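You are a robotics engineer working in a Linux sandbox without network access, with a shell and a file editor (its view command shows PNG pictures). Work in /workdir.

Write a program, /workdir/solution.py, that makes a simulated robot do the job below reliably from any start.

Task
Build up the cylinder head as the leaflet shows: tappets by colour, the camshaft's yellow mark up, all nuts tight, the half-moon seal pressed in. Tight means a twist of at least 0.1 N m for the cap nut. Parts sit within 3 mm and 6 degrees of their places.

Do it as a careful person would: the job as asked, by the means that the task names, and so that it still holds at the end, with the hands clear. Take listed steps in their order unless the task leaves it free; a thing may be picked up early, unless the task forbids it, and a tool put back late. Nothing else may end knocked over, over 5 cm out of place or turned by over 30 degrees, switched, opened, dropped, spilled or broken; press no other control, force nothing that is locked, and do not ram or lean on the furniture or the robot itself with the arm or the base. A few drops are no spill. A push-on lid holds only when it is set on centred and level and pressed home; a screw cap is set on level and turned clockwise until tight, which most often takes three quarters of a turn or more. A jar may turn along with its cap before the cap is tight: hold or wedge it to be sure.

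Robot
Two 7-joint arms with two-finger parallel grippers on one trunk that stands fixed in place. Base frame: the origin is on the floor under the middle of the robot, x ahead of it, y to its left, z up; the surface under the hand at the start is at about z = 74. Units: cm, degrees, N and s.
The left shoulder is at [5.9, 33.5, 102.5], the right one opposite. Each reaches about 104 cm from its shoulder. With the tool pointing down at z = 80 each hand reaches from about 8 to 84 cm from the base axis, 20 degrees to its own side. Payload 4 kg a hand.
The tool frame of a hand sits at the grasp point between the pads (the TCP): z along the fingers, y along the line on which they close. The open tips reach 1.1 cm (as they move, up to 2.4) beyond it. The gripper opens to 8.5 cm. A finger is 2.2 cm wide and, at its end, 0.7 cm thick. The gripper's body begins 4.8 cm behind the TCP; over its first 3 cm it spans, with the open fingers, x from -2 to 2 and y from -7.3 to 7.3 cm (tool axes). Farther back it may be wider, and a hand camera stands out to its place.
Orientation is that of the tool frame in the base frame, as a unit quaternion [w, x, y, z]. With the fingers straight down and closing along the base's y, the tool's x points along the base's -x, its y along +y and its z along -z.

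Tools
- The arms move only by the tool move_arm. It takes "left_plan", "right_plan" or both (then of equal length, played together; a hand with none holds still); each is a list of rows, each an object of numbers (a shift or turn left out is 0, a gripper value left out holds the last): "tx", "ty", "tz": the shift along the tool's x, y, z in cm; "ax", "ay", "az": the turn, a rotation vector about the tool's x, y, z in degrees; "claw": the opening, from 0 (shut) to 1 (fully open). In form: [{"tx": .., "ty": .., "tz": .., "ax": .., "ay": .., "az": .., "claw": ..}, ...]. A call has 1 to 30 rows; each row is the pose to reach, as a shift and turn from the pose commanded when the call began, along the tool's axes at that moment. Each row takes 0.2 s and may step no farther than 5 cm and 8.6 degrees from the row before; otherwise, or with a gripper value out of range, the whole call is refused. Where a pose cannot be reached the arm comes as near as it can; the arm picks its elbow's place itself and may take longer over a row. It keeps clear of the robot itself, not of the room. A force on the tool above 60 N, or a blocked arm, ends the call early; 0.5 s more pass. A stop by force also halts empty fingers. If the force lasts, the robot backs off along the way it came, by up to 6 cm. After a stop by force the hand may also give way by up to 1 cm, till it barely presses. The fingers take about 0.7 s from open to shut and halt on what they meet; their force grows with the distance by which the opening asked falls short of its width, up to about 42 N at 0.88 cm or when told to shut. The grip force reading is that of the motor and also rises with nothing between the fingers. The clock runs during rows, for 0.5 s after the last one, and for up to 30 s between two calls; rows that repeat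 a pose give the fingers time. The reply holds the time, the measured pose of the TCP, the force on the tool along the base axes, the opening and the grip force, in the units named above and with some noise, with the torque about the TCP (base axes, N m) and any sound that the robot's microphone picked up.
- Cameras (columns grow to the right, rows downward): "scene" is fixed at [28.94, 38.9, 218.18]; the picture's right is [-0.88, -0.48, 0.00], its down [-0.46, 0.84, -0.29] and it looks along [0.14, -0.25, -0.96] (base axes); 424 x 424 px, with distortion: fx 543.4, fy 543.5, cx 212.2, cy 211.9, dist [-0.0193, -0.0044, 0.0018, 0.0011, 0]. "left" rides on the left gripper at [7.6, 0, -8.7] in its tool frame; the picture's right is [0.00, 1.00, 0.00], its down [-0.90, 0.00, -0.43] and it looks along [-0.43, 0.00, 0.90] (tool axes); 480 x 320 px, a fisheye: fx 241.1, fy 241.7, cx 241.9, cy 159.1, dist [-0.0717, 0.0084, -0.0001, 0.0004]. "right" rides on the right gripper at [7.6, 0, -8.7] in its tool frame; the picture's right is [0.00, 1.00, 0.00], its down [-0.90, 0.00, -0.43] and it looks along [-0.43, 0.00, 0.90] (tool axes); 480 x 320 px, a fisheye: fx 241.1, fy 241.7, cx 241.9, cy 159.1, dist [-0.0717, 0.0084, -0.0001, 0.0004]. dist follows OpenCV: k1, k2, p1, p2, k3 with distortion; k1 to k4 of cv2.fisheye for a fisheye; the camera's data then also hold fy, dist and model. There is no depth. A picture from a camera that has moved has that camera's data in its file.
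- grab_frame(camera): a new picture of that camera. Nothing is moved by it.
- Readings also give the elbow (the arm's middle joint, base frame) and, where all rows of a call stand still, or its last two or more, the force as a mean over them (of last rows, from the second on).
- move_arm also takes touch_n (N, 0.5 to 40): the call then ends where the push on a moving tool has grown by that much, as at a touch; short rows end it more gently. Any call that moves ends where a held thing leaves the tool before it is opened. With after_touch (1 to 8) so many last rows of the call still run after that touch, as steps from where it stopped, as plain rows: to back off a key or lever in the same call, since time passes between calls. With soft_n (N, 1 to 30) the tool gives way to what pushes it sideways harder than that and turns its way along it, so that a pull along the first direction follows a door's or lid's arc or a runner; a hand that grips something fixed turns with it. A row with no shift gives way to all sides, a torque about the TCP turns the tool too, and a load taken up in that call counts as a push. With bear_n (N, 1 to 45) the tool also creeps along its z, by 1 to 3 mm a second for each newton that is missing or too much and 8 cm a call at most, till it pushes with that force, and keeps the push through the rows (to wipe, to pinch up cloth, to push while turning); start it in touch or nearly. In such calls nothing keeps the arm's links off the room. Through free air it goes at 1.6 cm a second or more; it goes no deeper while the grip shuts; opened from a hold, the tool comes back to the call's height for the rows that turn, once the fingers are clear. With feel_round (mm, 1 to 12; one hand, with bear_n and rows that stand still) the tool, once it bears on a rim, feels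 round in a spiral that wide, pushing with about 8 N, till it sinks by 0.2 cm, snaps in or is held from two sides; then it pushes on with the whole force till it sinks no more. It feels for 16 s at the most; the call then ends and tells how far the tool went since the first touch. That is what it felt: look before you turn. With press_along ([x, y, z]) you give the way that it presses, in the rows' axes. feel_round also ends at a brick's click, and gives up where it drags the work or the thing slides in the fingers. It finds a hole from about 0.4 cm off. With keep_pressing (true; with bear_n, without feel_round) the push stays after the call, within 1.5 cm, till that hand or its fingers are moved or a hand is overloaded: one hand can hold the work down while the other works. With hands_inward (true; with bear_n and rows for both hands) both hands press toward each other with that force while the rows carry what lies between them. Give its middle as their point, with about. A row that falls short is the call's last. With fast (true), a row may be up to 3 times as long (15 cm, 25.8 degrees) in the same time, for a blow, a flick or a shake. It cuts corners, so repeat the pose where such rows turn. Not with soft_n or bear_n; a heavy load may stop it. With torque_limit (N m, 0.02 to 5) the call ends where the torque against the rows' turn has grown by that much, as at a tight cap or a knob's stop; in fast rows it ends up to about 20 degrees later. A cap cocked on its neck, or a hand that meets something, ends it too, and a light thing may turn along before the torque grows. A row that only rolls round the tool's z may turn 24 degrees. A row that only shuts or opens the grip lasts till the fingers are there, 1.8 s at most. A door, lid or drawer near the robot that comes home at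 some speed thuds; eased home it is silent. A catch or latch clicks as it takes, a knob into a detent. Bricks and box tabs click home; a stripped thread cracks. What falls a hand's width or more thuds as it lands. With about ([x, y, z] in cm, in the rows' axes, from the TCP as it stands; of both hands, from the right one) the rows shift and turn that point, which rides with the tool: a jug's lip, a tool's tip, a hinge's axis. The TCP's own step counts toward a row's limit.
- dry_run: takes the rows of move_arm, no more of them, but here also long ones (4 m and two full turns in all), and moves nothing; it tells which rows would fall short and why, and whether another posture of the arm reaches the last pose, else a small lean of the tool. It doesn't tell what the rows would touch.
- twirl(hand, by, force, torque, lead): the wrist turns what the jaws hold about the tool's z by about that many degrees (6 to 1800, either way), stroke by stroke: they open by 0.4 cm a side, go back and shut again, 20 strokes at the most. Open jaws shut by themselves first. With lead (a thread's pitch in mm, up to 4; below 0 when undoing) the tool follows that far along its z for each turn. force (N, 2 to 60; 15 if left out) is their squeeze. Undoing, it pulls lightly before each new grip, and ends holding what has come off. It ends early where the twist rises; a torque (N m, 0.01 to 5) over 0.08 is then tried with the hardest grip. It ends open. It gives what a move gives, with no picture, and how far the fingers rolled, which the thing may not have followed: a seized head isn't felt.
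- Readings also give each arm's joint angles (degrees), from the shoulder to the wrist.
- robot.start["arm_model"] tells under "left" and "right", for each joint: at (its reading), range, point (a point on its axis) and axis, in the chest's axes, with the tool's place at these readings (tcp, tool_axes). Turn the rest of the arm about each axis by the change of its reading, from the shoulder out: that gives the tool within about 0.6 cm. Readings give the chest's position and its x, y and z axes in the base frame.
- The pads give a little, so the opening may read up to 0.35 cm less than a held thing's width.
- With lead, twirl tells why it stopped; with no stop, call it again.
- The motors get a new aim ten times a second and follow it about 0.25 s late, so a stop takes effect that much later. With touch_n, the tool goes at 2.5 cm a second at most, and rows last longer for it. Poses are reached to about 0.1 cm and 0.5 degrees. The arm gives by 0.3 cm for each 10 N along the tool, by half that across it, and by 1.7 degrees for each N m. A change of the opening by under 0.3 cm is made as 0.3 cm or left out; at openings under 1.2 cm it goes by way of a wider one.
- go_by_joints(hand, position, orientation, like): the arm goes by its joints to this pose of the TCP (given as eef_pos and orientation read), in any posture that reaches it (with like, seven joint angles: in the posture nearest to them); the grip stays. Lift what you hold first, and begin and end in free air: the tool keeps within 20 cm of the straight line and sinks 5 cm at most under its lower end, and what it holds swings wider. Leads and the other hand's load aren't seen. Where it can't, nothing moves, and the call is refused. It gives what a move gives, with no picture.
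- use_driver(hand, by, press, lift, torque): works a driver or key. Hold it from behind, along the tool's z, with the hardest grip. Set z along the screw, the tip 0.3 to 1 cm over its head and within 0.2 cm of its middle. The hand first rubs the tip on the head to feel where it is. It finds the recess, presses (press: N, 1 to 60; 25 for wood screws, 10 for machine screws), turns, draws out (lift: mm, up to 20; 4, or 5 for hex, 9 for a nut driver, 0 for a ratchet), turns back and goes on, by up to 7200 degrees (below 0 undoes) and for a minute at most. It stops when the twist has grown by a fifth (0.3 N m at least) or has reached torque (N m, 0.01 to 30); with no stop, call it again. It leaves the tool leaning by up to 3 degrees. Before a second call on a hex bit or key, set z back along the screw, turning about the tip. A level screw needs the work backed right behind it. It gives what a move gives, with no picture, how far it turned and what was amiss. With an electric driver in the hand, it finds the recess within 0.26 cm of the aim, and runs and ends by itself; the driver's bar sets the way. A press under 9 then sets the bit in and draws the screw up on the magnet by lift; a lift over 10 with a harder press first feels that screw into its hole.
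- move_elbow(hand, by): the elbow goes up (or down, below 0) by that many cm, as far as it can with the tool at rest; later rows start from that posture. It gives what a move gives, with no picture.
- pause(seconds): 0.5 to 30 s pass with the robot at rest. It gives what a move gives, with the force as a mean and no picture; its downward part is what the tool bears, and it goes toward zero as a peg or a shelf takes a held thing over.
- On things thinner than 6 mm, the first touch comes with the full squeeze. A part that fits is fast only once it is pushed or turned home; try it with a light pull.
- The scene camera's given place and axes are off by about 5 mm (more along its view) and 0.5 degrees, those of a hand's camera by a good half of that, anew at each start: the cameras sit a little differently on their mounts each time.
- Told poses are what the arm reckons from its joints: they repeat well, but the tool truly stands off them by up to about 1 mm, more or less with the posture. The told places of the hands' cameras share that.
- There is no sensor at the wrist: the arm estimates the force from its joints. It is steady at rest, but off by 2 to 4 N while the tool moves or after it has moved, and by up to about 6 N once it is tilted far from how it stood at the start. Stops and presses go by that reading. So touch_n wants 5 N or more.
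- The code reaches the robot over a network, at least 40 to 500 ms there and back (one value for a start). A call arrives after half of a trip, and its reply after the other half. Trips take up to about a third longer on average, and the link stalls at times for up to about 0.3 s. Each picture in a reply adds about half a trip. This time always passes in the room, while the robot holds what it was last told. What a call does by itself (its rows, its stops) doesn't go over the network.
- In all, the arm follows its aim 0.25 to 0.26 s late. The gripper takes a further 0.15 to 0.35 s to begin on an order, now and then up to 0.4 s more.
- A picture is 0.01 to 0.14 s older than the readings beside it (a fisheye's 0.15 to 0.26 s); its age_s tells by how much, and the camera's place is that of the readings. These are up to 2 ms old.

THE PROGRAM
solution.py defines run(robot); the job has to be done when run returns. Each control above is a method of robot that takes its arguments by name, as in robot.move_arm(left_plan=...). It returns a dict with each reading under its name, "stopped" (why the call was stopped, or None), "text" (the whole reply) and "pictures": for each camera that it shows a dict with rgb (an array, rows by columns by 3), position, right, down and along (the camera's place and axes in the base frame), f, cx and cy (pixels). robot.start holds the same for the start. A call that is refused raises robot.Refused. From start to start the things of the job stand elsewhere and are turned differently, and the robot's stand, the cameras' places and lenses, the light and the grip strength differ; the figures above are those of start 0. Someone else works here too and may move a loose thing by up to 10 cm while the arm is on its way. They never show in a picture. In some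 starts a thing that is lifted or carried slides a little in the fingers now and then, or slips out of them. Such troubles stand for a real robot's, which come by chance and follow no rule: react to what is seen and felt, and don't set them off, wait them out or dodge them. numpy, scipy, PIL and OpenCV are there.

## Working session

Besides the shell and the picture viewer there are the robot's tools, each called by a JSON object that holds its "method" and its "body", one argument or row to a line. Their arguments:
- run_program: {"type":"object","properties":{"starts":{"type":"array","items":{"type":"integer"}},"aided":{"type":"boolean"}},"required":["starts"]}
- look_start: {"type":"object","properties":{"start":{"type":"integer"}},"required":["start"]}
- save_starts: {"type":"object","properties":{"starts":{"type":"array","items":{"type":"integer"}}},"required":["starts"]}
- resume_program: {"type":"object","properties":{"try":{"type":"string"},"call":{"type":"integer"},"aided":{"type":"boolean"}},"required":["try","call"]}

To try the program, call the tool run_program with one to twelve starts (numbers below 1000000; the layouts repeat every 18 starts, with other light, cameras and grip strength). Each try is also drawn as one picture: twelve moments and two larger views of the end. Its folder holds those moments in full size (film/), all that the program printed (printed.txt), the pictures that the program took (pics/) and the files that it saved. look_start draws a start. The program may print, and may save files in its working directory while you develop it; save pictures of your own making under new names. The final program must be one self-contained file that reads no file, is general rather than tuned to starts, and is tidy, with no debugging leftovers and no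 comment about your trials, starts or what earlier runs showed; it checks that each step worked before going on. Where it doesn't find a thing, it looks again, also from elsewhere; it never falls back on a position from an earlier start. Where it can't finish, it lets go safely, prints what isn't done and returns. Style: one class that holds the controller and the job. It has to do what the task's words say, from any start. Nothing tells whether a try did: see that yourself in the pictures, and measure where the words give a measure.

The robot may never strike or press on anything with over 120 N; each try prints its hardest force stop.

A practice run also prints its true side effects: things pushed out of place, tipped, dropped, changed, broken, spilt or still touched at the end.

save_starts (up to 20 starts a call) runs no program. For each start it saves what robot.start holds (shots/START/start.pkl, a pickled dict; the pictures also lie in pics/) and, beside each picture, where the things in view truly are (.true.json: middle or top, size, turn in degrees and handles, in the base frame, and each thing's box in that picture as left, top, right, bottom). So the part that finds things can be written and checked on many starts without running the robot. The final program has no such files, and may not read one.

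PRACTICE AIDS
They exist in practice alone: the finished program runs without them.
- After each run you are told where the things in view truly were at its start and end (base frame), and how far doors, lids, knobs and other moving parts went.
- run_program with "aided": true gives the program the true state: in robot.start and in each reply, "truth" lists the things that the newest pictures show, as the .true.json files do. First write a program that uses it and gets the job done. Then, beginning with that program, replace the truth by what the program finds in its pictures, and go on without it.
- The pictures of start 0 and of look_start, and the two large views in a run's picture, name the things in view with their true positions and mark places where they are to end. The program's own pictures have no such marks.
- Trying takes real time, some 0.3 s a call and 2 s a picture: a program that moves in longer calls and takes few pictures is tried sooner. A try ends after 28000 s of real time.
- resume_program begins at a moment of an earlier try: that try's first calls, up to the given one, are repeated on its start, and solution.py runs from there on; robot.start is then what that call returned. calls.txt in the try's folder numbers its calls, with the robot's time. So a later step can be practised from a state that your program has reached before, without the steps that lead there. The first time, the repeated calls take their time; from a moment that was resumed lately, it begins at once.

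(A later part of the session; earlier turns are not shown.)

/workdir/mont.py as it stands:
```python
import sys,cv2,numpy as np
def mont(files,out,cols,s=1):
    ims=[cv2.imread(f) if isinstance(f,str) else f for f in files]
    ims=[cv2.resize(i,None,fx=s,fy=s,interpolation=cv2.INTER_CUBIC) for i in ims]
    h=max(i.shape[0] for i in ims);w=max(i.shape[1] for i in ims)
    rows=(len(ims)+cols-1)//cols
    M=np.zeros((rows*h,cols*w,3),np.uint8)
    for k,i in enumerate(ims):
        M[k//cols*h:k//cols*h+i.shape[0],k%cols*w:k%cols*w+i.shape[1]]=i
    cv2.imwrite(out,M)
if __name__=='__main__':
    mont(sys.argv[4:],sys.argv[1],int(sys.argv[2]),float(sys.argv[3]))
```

View /workdir/v/a.png

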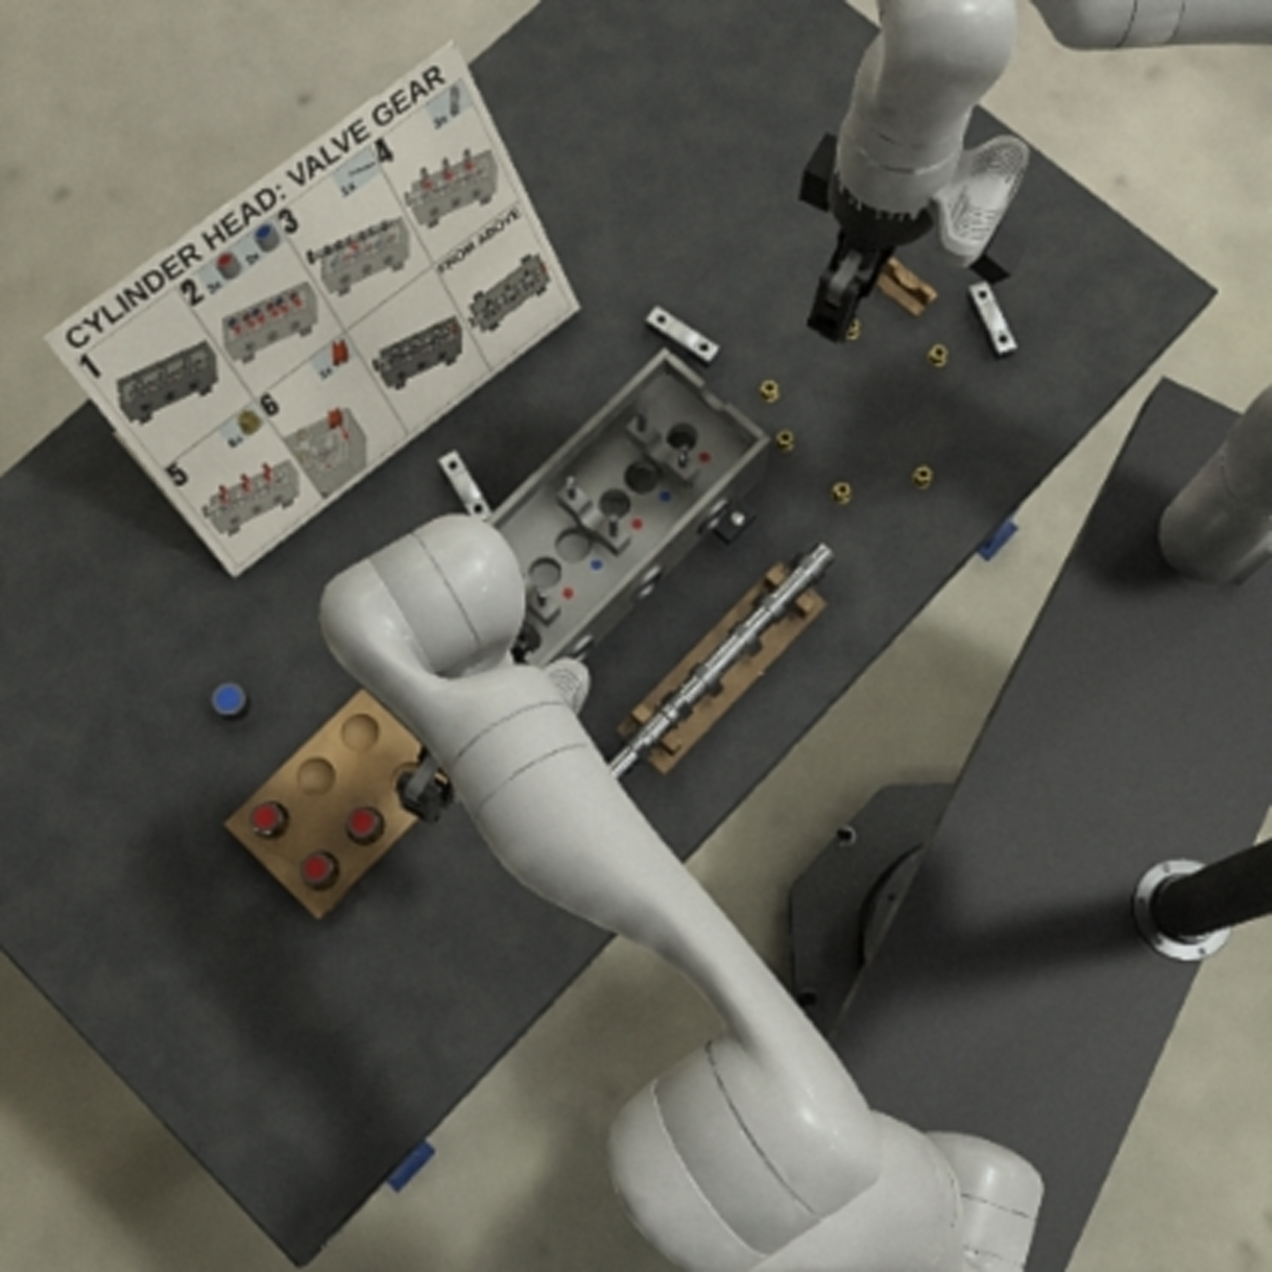

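View /workdir/v/b.png

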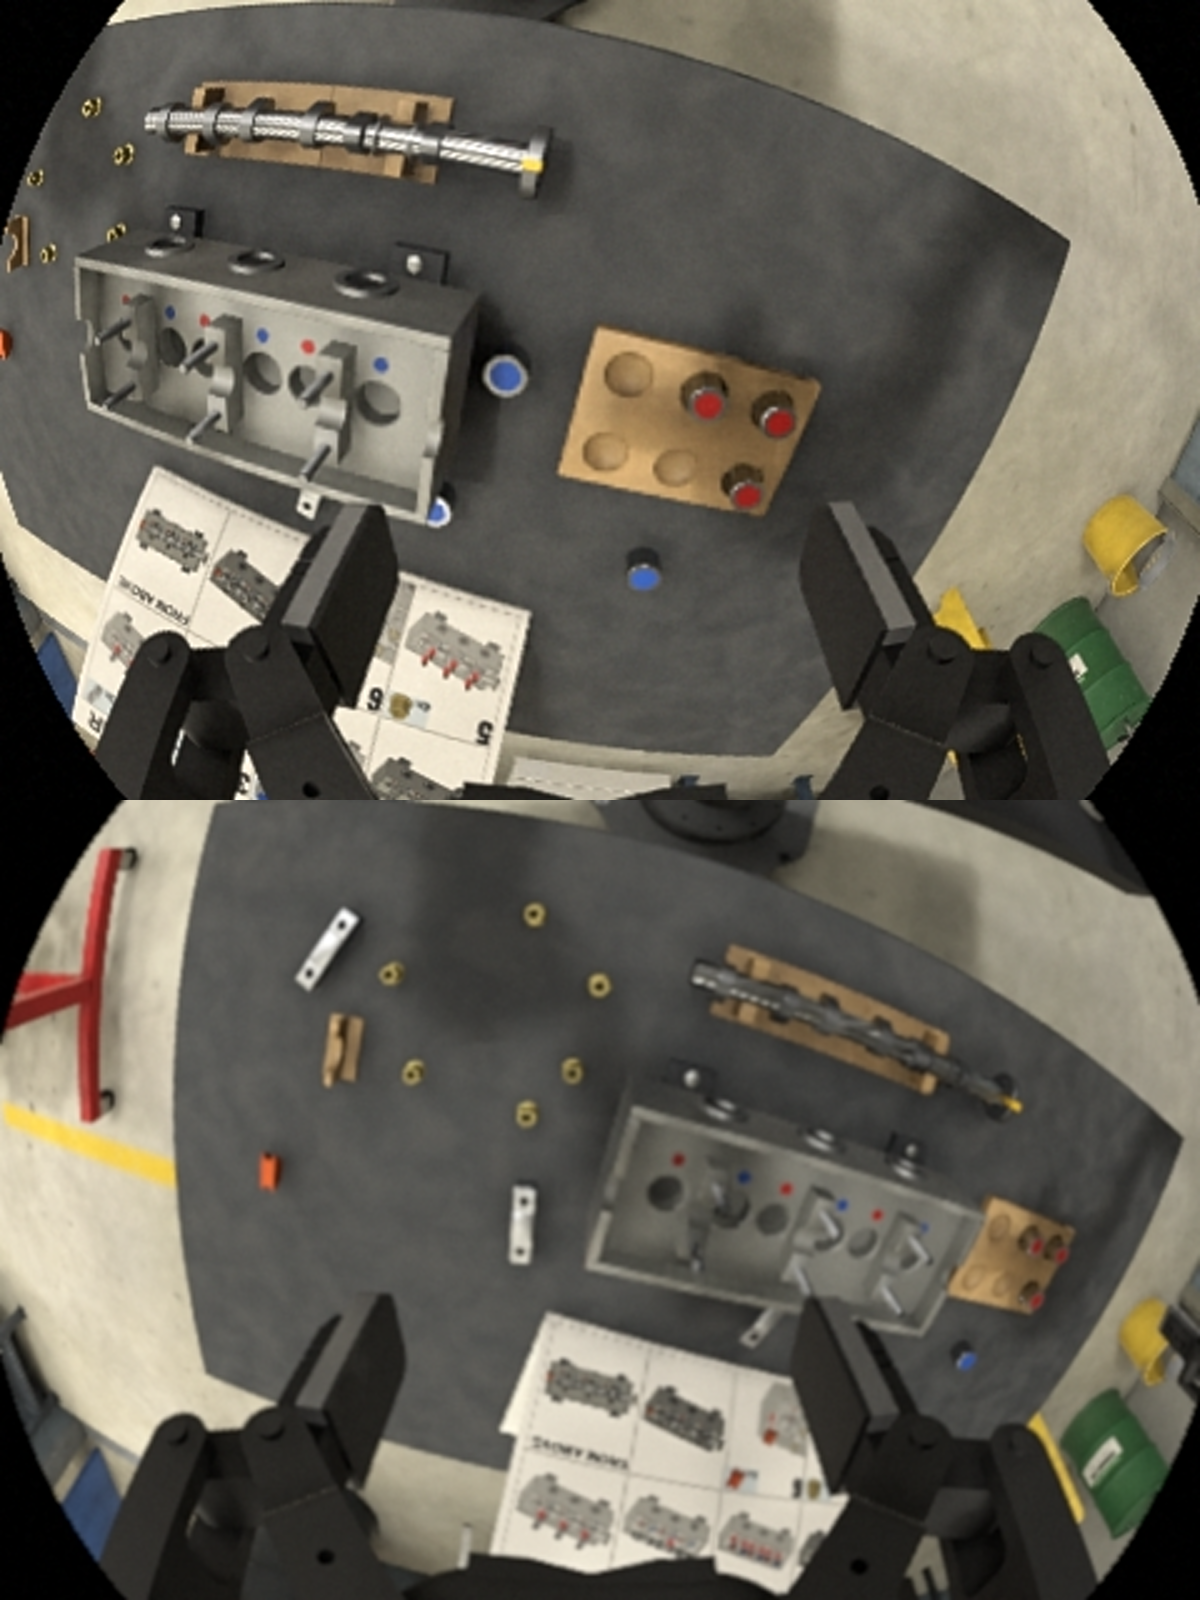

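View /workdir/v/c.png

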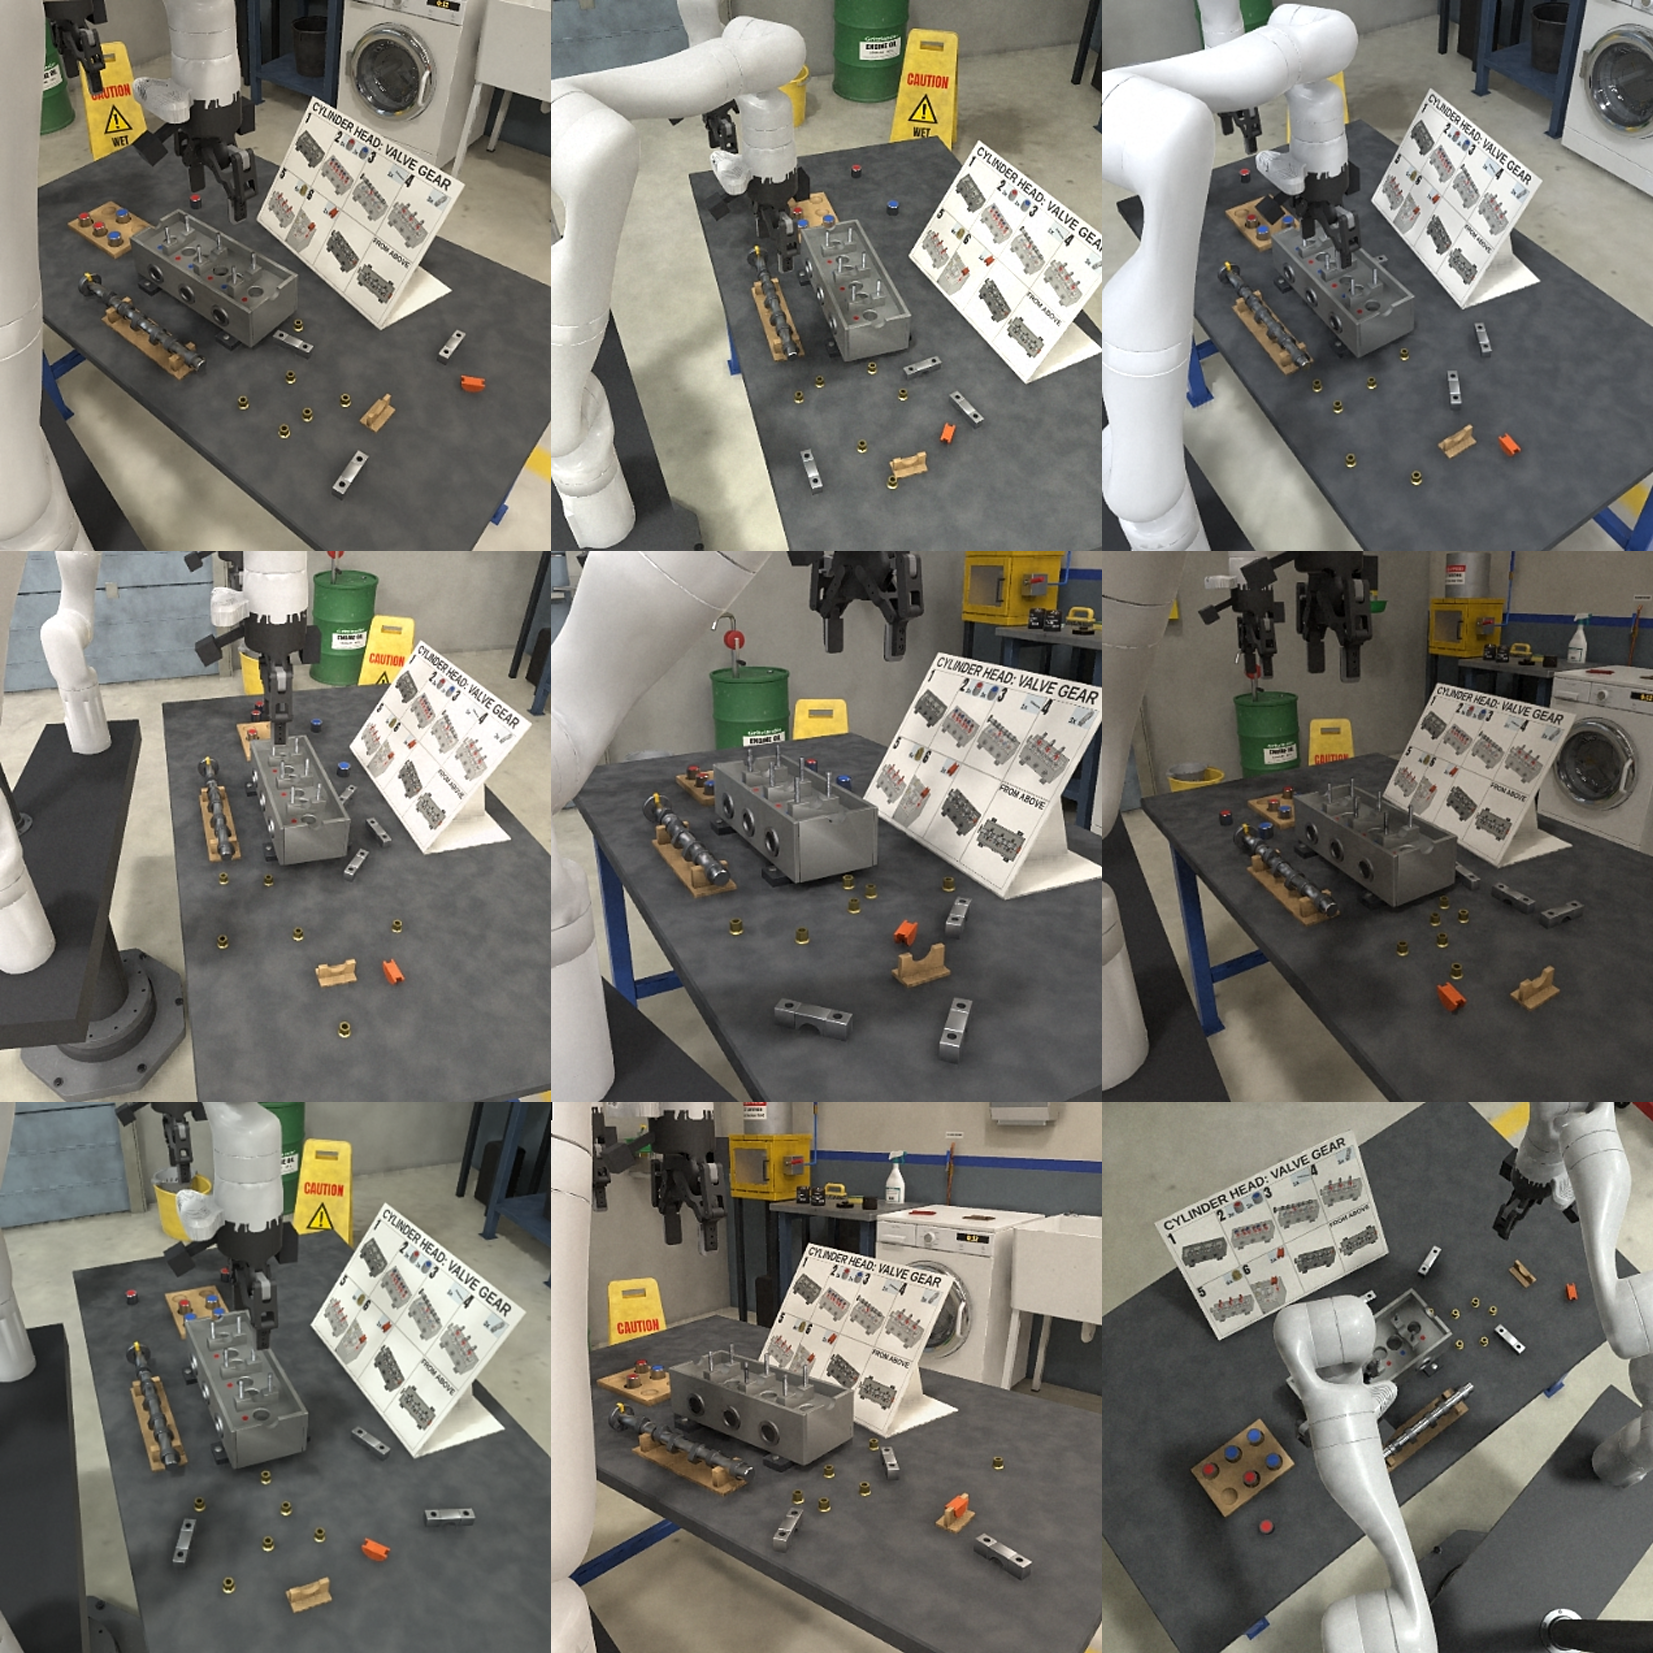

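View /workdir/v/d.png

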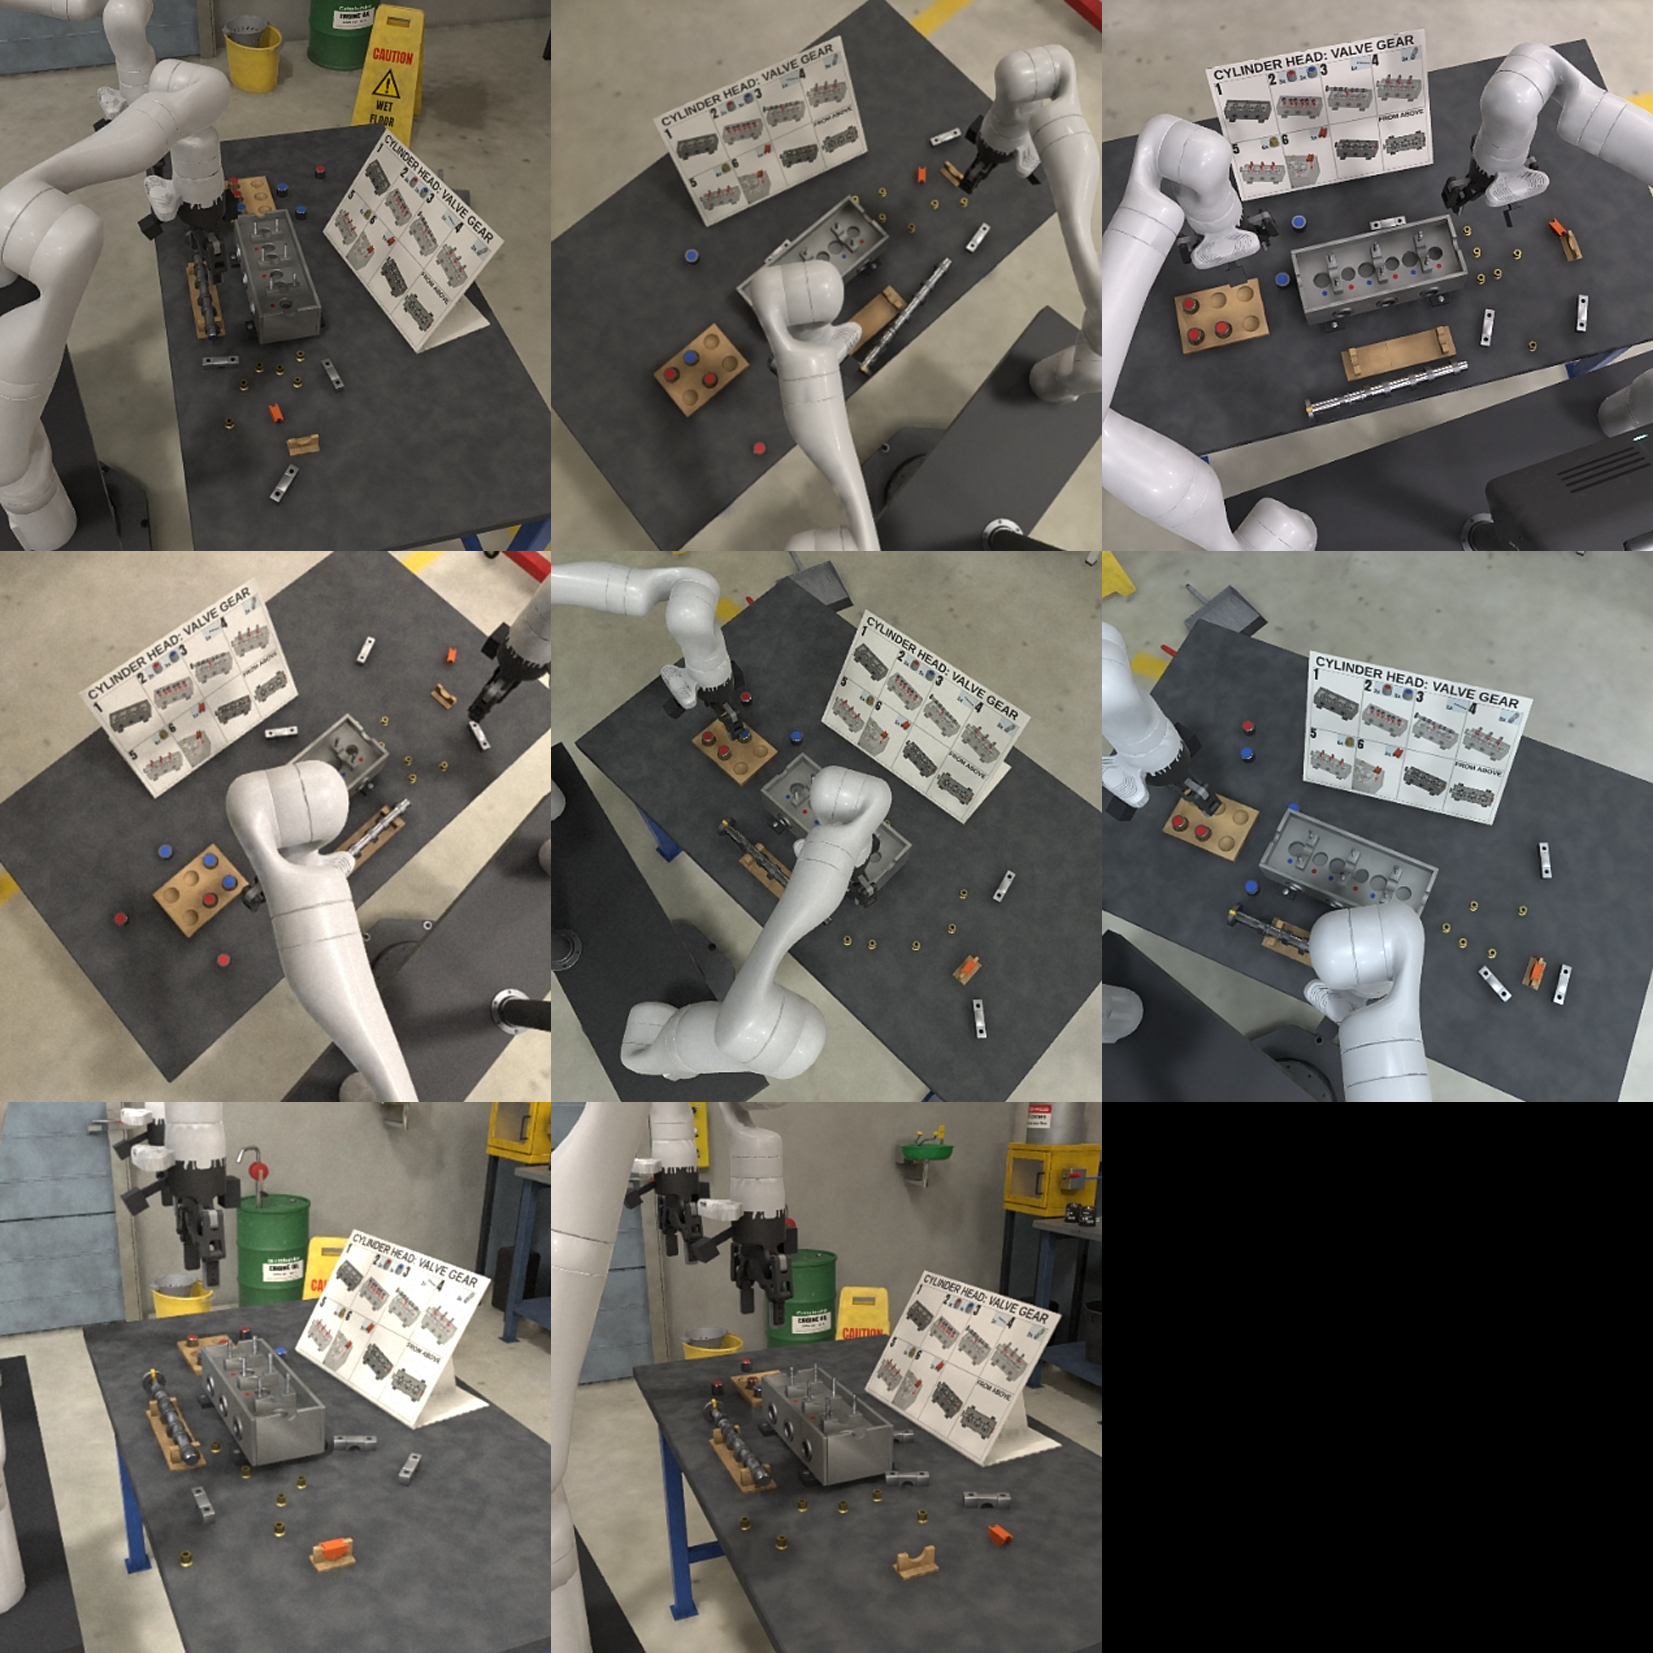

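```bash
cd /workdir; cat > truth.py <<'E'
import json,glob,pickle
def truth(s):
    out={}
    for c in ('scene','left','right'):
        for t in json.load(open(f'shots/{s}/pics/000_{c}.true.json'))['things']:
            out[(t['name'],tuple(t.get('centre',t.get('top',[0]))))]=t
    return list(out.values())
if __name__=='__main__':
  for s in range(18):
    d=pickle.load(open(f'shots/{s}/start.pkl','rb'))
    print('==',s,d['left_eef_pos'],d['right_eef_pos'],d['left_orientation'],d['chest position'], d['pictures']['left']['f'],d['pictures']['left']['rgb'].shape)
    by={}
    for t in truth(s):
        by.setdefault(t['name'],[]).append('%.0f,%.0f,%.1f/%d%s'%(*t['centre'],t['yaw'],'' if t['tilt']==0 else ' T%d'%t['tilt']))
    for k,v in by.items(): print('  ',k,' '.join(v))
E
python3 truth.py
```

```text
== 0 [50.18, 20.88, 105.53] [41.44, -19.99, 113.46] [0.001, 0.0, 1.0, 0.0] [-0.0, -0.02, 102.48] 241.1 (320, 480, 3)
   inlet tappet 77,24,75.3/-68 59,14,75.3/28 70,7,75.3/-164
   exhaust tappet 62,33,76.1/-105 68,32,76.1/-105 61,28,76.1/-105
   camshaft 40,2,77.4/-105
   bearing cap 59,-27,75.0/-97 33,-43,75.0/-132 69,-4,75.0/-122
   cap nut 49,-26,74.7/10 45,-22,74.7/-130 38,-20,74.7/-19 32,-25,74.7/-49 45,-36,74.7/22 36,-37,74.7/58
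== 1 [41.82, 18.98, 114.98] [41.59, -19.64, 111.62] [0.0, 0.0, 1.0, 0.0] [-0.02, 0.0, 102.46] 241.1 (320, 480, 3)
   inlet tappet 49,33,76.1/-80 44,26,76.1/-80 53,20,75.3/24
   exhaust tappet 42,37,76.1/-80 66,29,75.3/-137 43,32,76.1/-80
   camshaft 36,-0,77.4/-80
   bearing cap 76,-38,75.0/103 45,-45,75.0/106 55,-20,75.0/18
   cap nut 59,-17,74.7/-157 40,-24,74.7/-129 50,-25,74.7/-67 47,-33,74.7/105 42,-33,74.7/-89 54,-35,74.7/-147
== 2 [43.45, 14.94, 105.41] [40.69, -21.35, 109.27] [0.0, -0.001, 1.0, 0.0] [-0.01, 0.01, 102.48] 241.1 (320, 480, 3)
   inlet tappet 87,22,75.3/-53 63,23,76.1/-98 69,22,76.1/-98
   exhaust tappet 64,45,75.3/-32 86,41,75.3/84 64,28,76.1/-95
   camshaft 47,0,77.4/-98
   bearing cap 67,-26,75.0/-90 69,-38,75.0/7 39,-38,75.0/-7
   cap nut 59,-22,74.7/-95 43,-23,74.7/117 61,-30,74.7/-131 48,-21,74.7/105 49,-37,74.7/-141 50,-45,74.7/-90
== 3 [49.75, 21.78, 105.14] [41.62, -19.61, 108.98] [-0.001, 0.001, 1.0, 0.0] [0.0, -0.0, 102.48] 241.1 (320, 480, 3)
   inlet tappet 83,33,75.3/111 55,28,76.1/-92 62,28,76.1/-92
   exhaust tappet 64,53,75.3/-114 77,45,75.3/94 55,34,76.1/-92
   camshaft 41,4,77.4/-92
   bearing cap 59,-31,75.0/-36 68,6,75.0/75 72,-25,75.0/149
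   cap nut 49,-20,74.7/-143 41,-15,74.7/-91 58,-18,74.7/-53 41,-21,74.7/-27 36,-31,74.7/103 43,-40,74.7/-19
== 4 [44.65, 10.99, 111.56] [46.98, -27.33, 109.42] [0.0, 0.0, 1.0, 0.0] [0.0, 0.01, 102.47] 241.1 (320, 480, 3)
   inlet tappet 65,35,75.3/156 48,24,76.1/-88 67,13,75.3/-125
   exhaust tappet 49,42,75.3/-152 50,48,75.3/-76 47,30,76.1/-84
   camshaft 37,-2,77.4/-84
   bearing cap 69,-11,75.0/14 66,2,75.0/142 63,-20,75.0/-38
   cap nut 46,-22,74.7/-33 38,-20,74.7/77 50,-35,74.7/-50 38,-35,74.7/-45 66,-35,74.7/-19 54,-52,74.7/-16
== 5 [43.78, 14.07, 106.44] [45.79, -29.34, 107.59] [-0.002, -0.002, 1.0, 0.0] [0.0, -0.0, 102.48] 241.1 (320, 480, 3)
   inlet tappet 80,11,75.3/-139 59,23,76.1/-104 69,5,75.3/-104
   exhaust tappet 61,34,76.1/-104 84,24,75.3/-98 60,29,76.1/-104
   camshaft 40,2,77.4/-104
   bearing cap 28,-42,75.0/-153 37,-52,75.0/-61 54,-38,75.0/-62
   cap nut 52,-25,74.7/-43 52,-21,74.7/-21 38,-28,74.7/67 33,-21,74.7/173 61,-31,74.7/79 48,-26,74.7/-109
== 6 [43.0, 16.27, 106.78] [38.06, -25.78, 111.74] [0.0, -0.001, 1.0, 0.0] [0.0, 0.01, 102.47] 241.1 (320, 480, 3)
   inlet tappet 53,24,76.1/-85 47,18,76.1/-85 41,13,75.3/-110
   exhaust tappet 36,24,75.3/-86 52,30,76.1/-85 46,24,76.1/-85
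   camshaft 36,-8,77.4/-85
   bearing cap 69,-39,75.0/89 66,-32,75.0/-174 64,-22,75.0/-4
   cap nut 56,-27,74.7/-90 52,-30,74.7/131 56,-31,74.7/-63 44,-33,74.7/-50 47,-41,74.7/78 50,-34,74.7/171
== 7 [43.46, 32.69, 110.87] [44.3, -12.33, 107.93] [0.001, -0.002, 1.0, -0.001] [0.02, -0.01, 102.47] 241.1 (320, 480, 3)
   inlet tappet 49,42,76.1/-87 43,36,76.1/-87 50,36,76.1/-87
   exhaust tappet 32,50,75.3/-92 55,54,75.3/118 43,42,76.1/-89
   camshaft 32,10,77.4/-87
   bearing cap 72,-26,75.0/-104 66,-8,75.0/-155 32,-19,75.0/156
   cap nut 35,-12,74.7/-25 47,-10,74.7/-64 48,-16,74.7/115 52,-23,74.7/-100 44,-22,74.7/-97 36,-27,74.7/132
== 8 [39.36, 37.46, 112.91] [37.59, -1.25, 111.79] [-0.001, 0.0, 1.0, 0.001] [-0.01, 0.0, 102.49] 241.1 (320, 480, 3)
   inlet tappet 52,46,76.1/-77 54,32,75.3/70 63,44,75.3/38
   exhaust tappet 29,44,75.3/27 51,52,76.1/-77 46,45,76.1/-56
   camshaft 40,13,77.4/-77
   bearing cap 60,-36,75.0/-1 65,-10,75.0/-35 42,-15,75.0/125
   cap nut 68,-3,74.7/3 50,-12,74.7/-69 48,-8,74.7/-107 57,-13,74.7/-30 79,-20,74.7/-33 56,-6,74.7/-115
== 9 [45.88, 3.22, 114.95] [46.93, -43.07, 111.41] [0.0, 0.0, 1.0, 0.0] [-0.01, -0.01, 102.49] 241.1 (320, 480, 3)
   inlet tappet 65,17,76.1/-100 57,12,76.1/-100 64,11,76.1/-100
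   exhaust tappet 50,23,75.3/104 66,22,76.1/-100 58,18,76.1/-104
   camshaft 40,-10,77.4/-100
   bearing cap 68,-25,75.0/163 38,-40,75.0/84 63,-42,75.0/11
   cap nut 55,-33,74.7/-69 46,-32,74.7/1 42,-36,74.7/88 51,-37,74.7/-31 49,-42,74.7/-102 45,-43,74.7/152
== 10 [42.67, 17.12, 106.31] [42.51, -17.42, 109.9] [0.0, 0.001, 1.0, 0.0] [-0.0, -0.0, 102.47] 241.1 (320, 480, 3)
   inlet tappet 79,34,75.3/-13 66,30,76.1/-101 80,24,75.3/-44
   exhaust tappet 68,41,76.1/-101 92,37,75.3/-168 67,36,76.1/-101
   camshaft 48,8,77.4/-101
   bearing cap 45,-12,75.0/71 64,-24,75.0/-2 46,-42,75.0/126
   cap nut 56,-18,74.7/-79 52,-16,74.7/177 58,-23,74.7/72 47,-19,74.7/-103 61,-17,74.7/-58 42,-26,74.7/-117
== 11 [46.01, -0.65, 115.03] [42.9, -45.73, 108.73] [0.001, 0.001, 1.0, -0.002] [-0.0, -0.01, 102.5] 241.1 (320, 480, 3)
   inlet tappet 68,14,76.1/-98 51,1,75.3/-58 84,-3,75.3/32
   exhaust tappet 44,18,75.3/-165 69,19,76.1/-98 62,15,76.1/-96
   camshaft 39,-24,75.9/-89 T8
   bearing cap 70,-16,75.0/-4 38,-48,75.0/4 59,-63,75.0/153
   cap nut 65,-38,74.7/78 57,-38,74.7/-51 51,-41,74.7/-1 61,-43,74.7/-83 50,-49,74.7/71 45,-54,74.7/104
== 12 [47.78, 25.83, 109.08] [43.69, -14.3, 109.02] [0.0, 0.0, 1.0, -0.001] [0.01, 0.02, 102.47] 241.1 (320, 480, 3)
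   inlet tappet 67,33,75.3/-40 53,21,75.3/17 64,14,75.3/45
   exhaust tappet 48,40,76.1/-95 54,40,76.1/-95 47,35,76.1/-95
   camshaft 26,8,75.9/-92 T8
   bearing cap 58,-4,75.0/173 27,-34,75.0/62 31,-15,75.0/61
   cap nut 47,-19,74.7/-143 52,-19,74.7/-146 44,-27,74.7/-20 41,-21,74.7/180 41,-18,74.7/178 25,-22,74.7/147
== 13 [42.75, 17.06, 113.7] [38.14, -25.81, 114.71] [0.0, -0.003, 1.0, -0.001] [0.01, 0.02, 102.48] 241.1 (320, 480, 3)
   inlet tappet 69,26,75.3/123 54,21,76.1/-95 61,21,76.1/-95
   exhaust tappet 44,33,75.3/-46 66,42,75.3/-143 55,27,76.1/-95
   camshaft 40,-3,77.4/-95
   bearing cap 71,-12,75.0/142 71,-42,75.0/18 37,-43,75.0/-115
   cap nut 42,-25,74.7/179 38,-32,74.7/24 45,-28,74.7/-71 56,-32,74.7/98
   half-moon seal 55,-56,74.9/-153
== 14 [44.75, 10.53, 105.48] [46.12, -28.81, 104.52] [0.0, 0.0, 1.0, 0.0] [-0.01, 0.02, 102.48] 241.1 (320, 480, 3)
   inlet tappet 53,22,76.1/-78 55,7,75.3/-145 63,15,75.3/-45
   exhaust tappet 46,26,76.1/-78 59,31,75.3/-177 47,20,76.1/-78
   camshaft 40,-12,77.4/-78
   bearing cap 58,-60,75.0/-32 80,-41,75.0/113 68,-7,75.0/13
   cap nut 45,-32,74.7/47 49,-36,74.7/-20 56,-41,74.7/56 72,-38,74.7/129 65,-42,74.7/18
   half-moon seal 62,-51,75.9/-78 T2
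== 15 [42.68, 33.7, 110.9] [37.36, -4.58, 106.37] [0.001, -0.001, 1.0, 0.0] [-0.0, 0.0, 102.46] 241.1 (320, 480, 3)
   inlet tappet 62,48,75.3/-96 40,28,75.3/-124 58,31,75.3/-161
   exhaust tappet 42,49,76.1/-77 68,52,75.3/-24 43,44,76.1/-77
   camshaft 37,11,77.4/-77
   bearing cap 53,-22,75.0/166 60,-33,75.0/106 80,-18,75.0/126
   cap nut 63,-11,74.7/63 56,-9,74.7/-179 38,-12,74.7/-175 58,-19,74.7/-98 68,-19,74.7/56 56,-13,74.7/153
== 16 [44.55, 11.36, 112.69] [39.2, -24.05, 111.24] [0.0, 0.0, 1.0, 0.0] [-0.01, 0.01, 102.48] 241.1 (320, 480, 3)
   inlet tappet 69,21,75.3/-128 52,24,76.1/-92 52,15,75.3/170
   exhaust tappet 53,35,76.1/-82 66,36,75.3/63 58,29,76.1/-93
   camshaft 39,-1,77.4/-92
   bearing cap 72,-29,75.0/133 37,-26,75.0/179 67,-18,75.0/-113
   cap nut 44,-9,74.7/68 46,-19,74.7/154 54,-25,74.7/-137 46,-35,74.7/135 49,-28,74.7/-20 32,-36,74.7/78
== 17 [43.5, 14.98, 110.71] [43.59, -14.63, 106.8] [-0.002, 0.001, 1.0, 0.0] [0.01, 0.0, 102.49] 241.1 (320, 480, 3)
   inlet tappet 71,32,76.1/-99 64,27,76.1/-99 77,18,75.3/104
   exhaust tappet 58,37,75.3/76 70,47,75.3/23 65,33,76.1/-94
   camshaft 48,5,77.4/-99
   bearing cap 76,-5,75.0/64 68,-20,75.0/-124 74,-32,75.0/-125
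   cap nut 54,-21,74.7/-123 49,-17,74.7/133 61,-21,74.7/-111 38,-17,74.7/-133 63,-30,74.7/41 41,-24,74.7/-13
```

{"method": "look_start", "body": {
  "start": 12
}}

```text
t: 0.0
left_eef_pos: [47.78, 25.83, 109.08]
left_orientation: [0.0, 0.0, 1.0, -0.001]
left_force: [0.0, 0.0, 0.0]
left_ft_torque: [0.0, 0.0, 0.0]
left_opening: 8.51
left_gripper_force: 0.1
left_joint angles: [-34.3, 34.3, -80.1, 78.8, 33.8, 93.8, 138.7]
left_elbow: [24.61, 47.0, 137.61]
right_eef_pos: [43.69, -14.3, 109.02]
right_orientation: [0.0, 0.0, 1.0, 0.0]
right_force: [0.0, 0.0, 0.0]
right_ft_torque: [0.0, 0.0, 0.0]
right_opening: 8.51
right_gripper_force: 0.0
right_joint angles: [-0.8, 18.8, -38.8, 79.9, 11.8, 85.3, 142.6]
right_elbow: [19.19, -33.89, 142.39]
chest position: [0.01, 0.02, 102.47]
chest axes: [[1.0, 0.0, 0.0], [0.0, 1.0, 0.0], [0.0, 0.0, 1.0]]
pictures: runs/002_start12/pics/000_scene.png, runs/002_start12/pics/000_right.png, runs/002_start12/pics/000_left.png
```

```bash
cd /workdir; python3 mont.py v/a.png 2 1.8 runs/002_start12/pics/000_{scene,left,right}.png; python3 mont.py v/b.png 3 1.2 shots/{1,2,3,4,5,6}/pics/000_left.png shots/{1,2,3,4,5,6}/pics/000_right.png; python3 mont.py v/c.png 3 1.2 shots/{7,8,9,10,11,12}/pics/000_left.png shots/{7,8,9,10,11,12}/pics/000_right.png
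```

```text
(no output)
```

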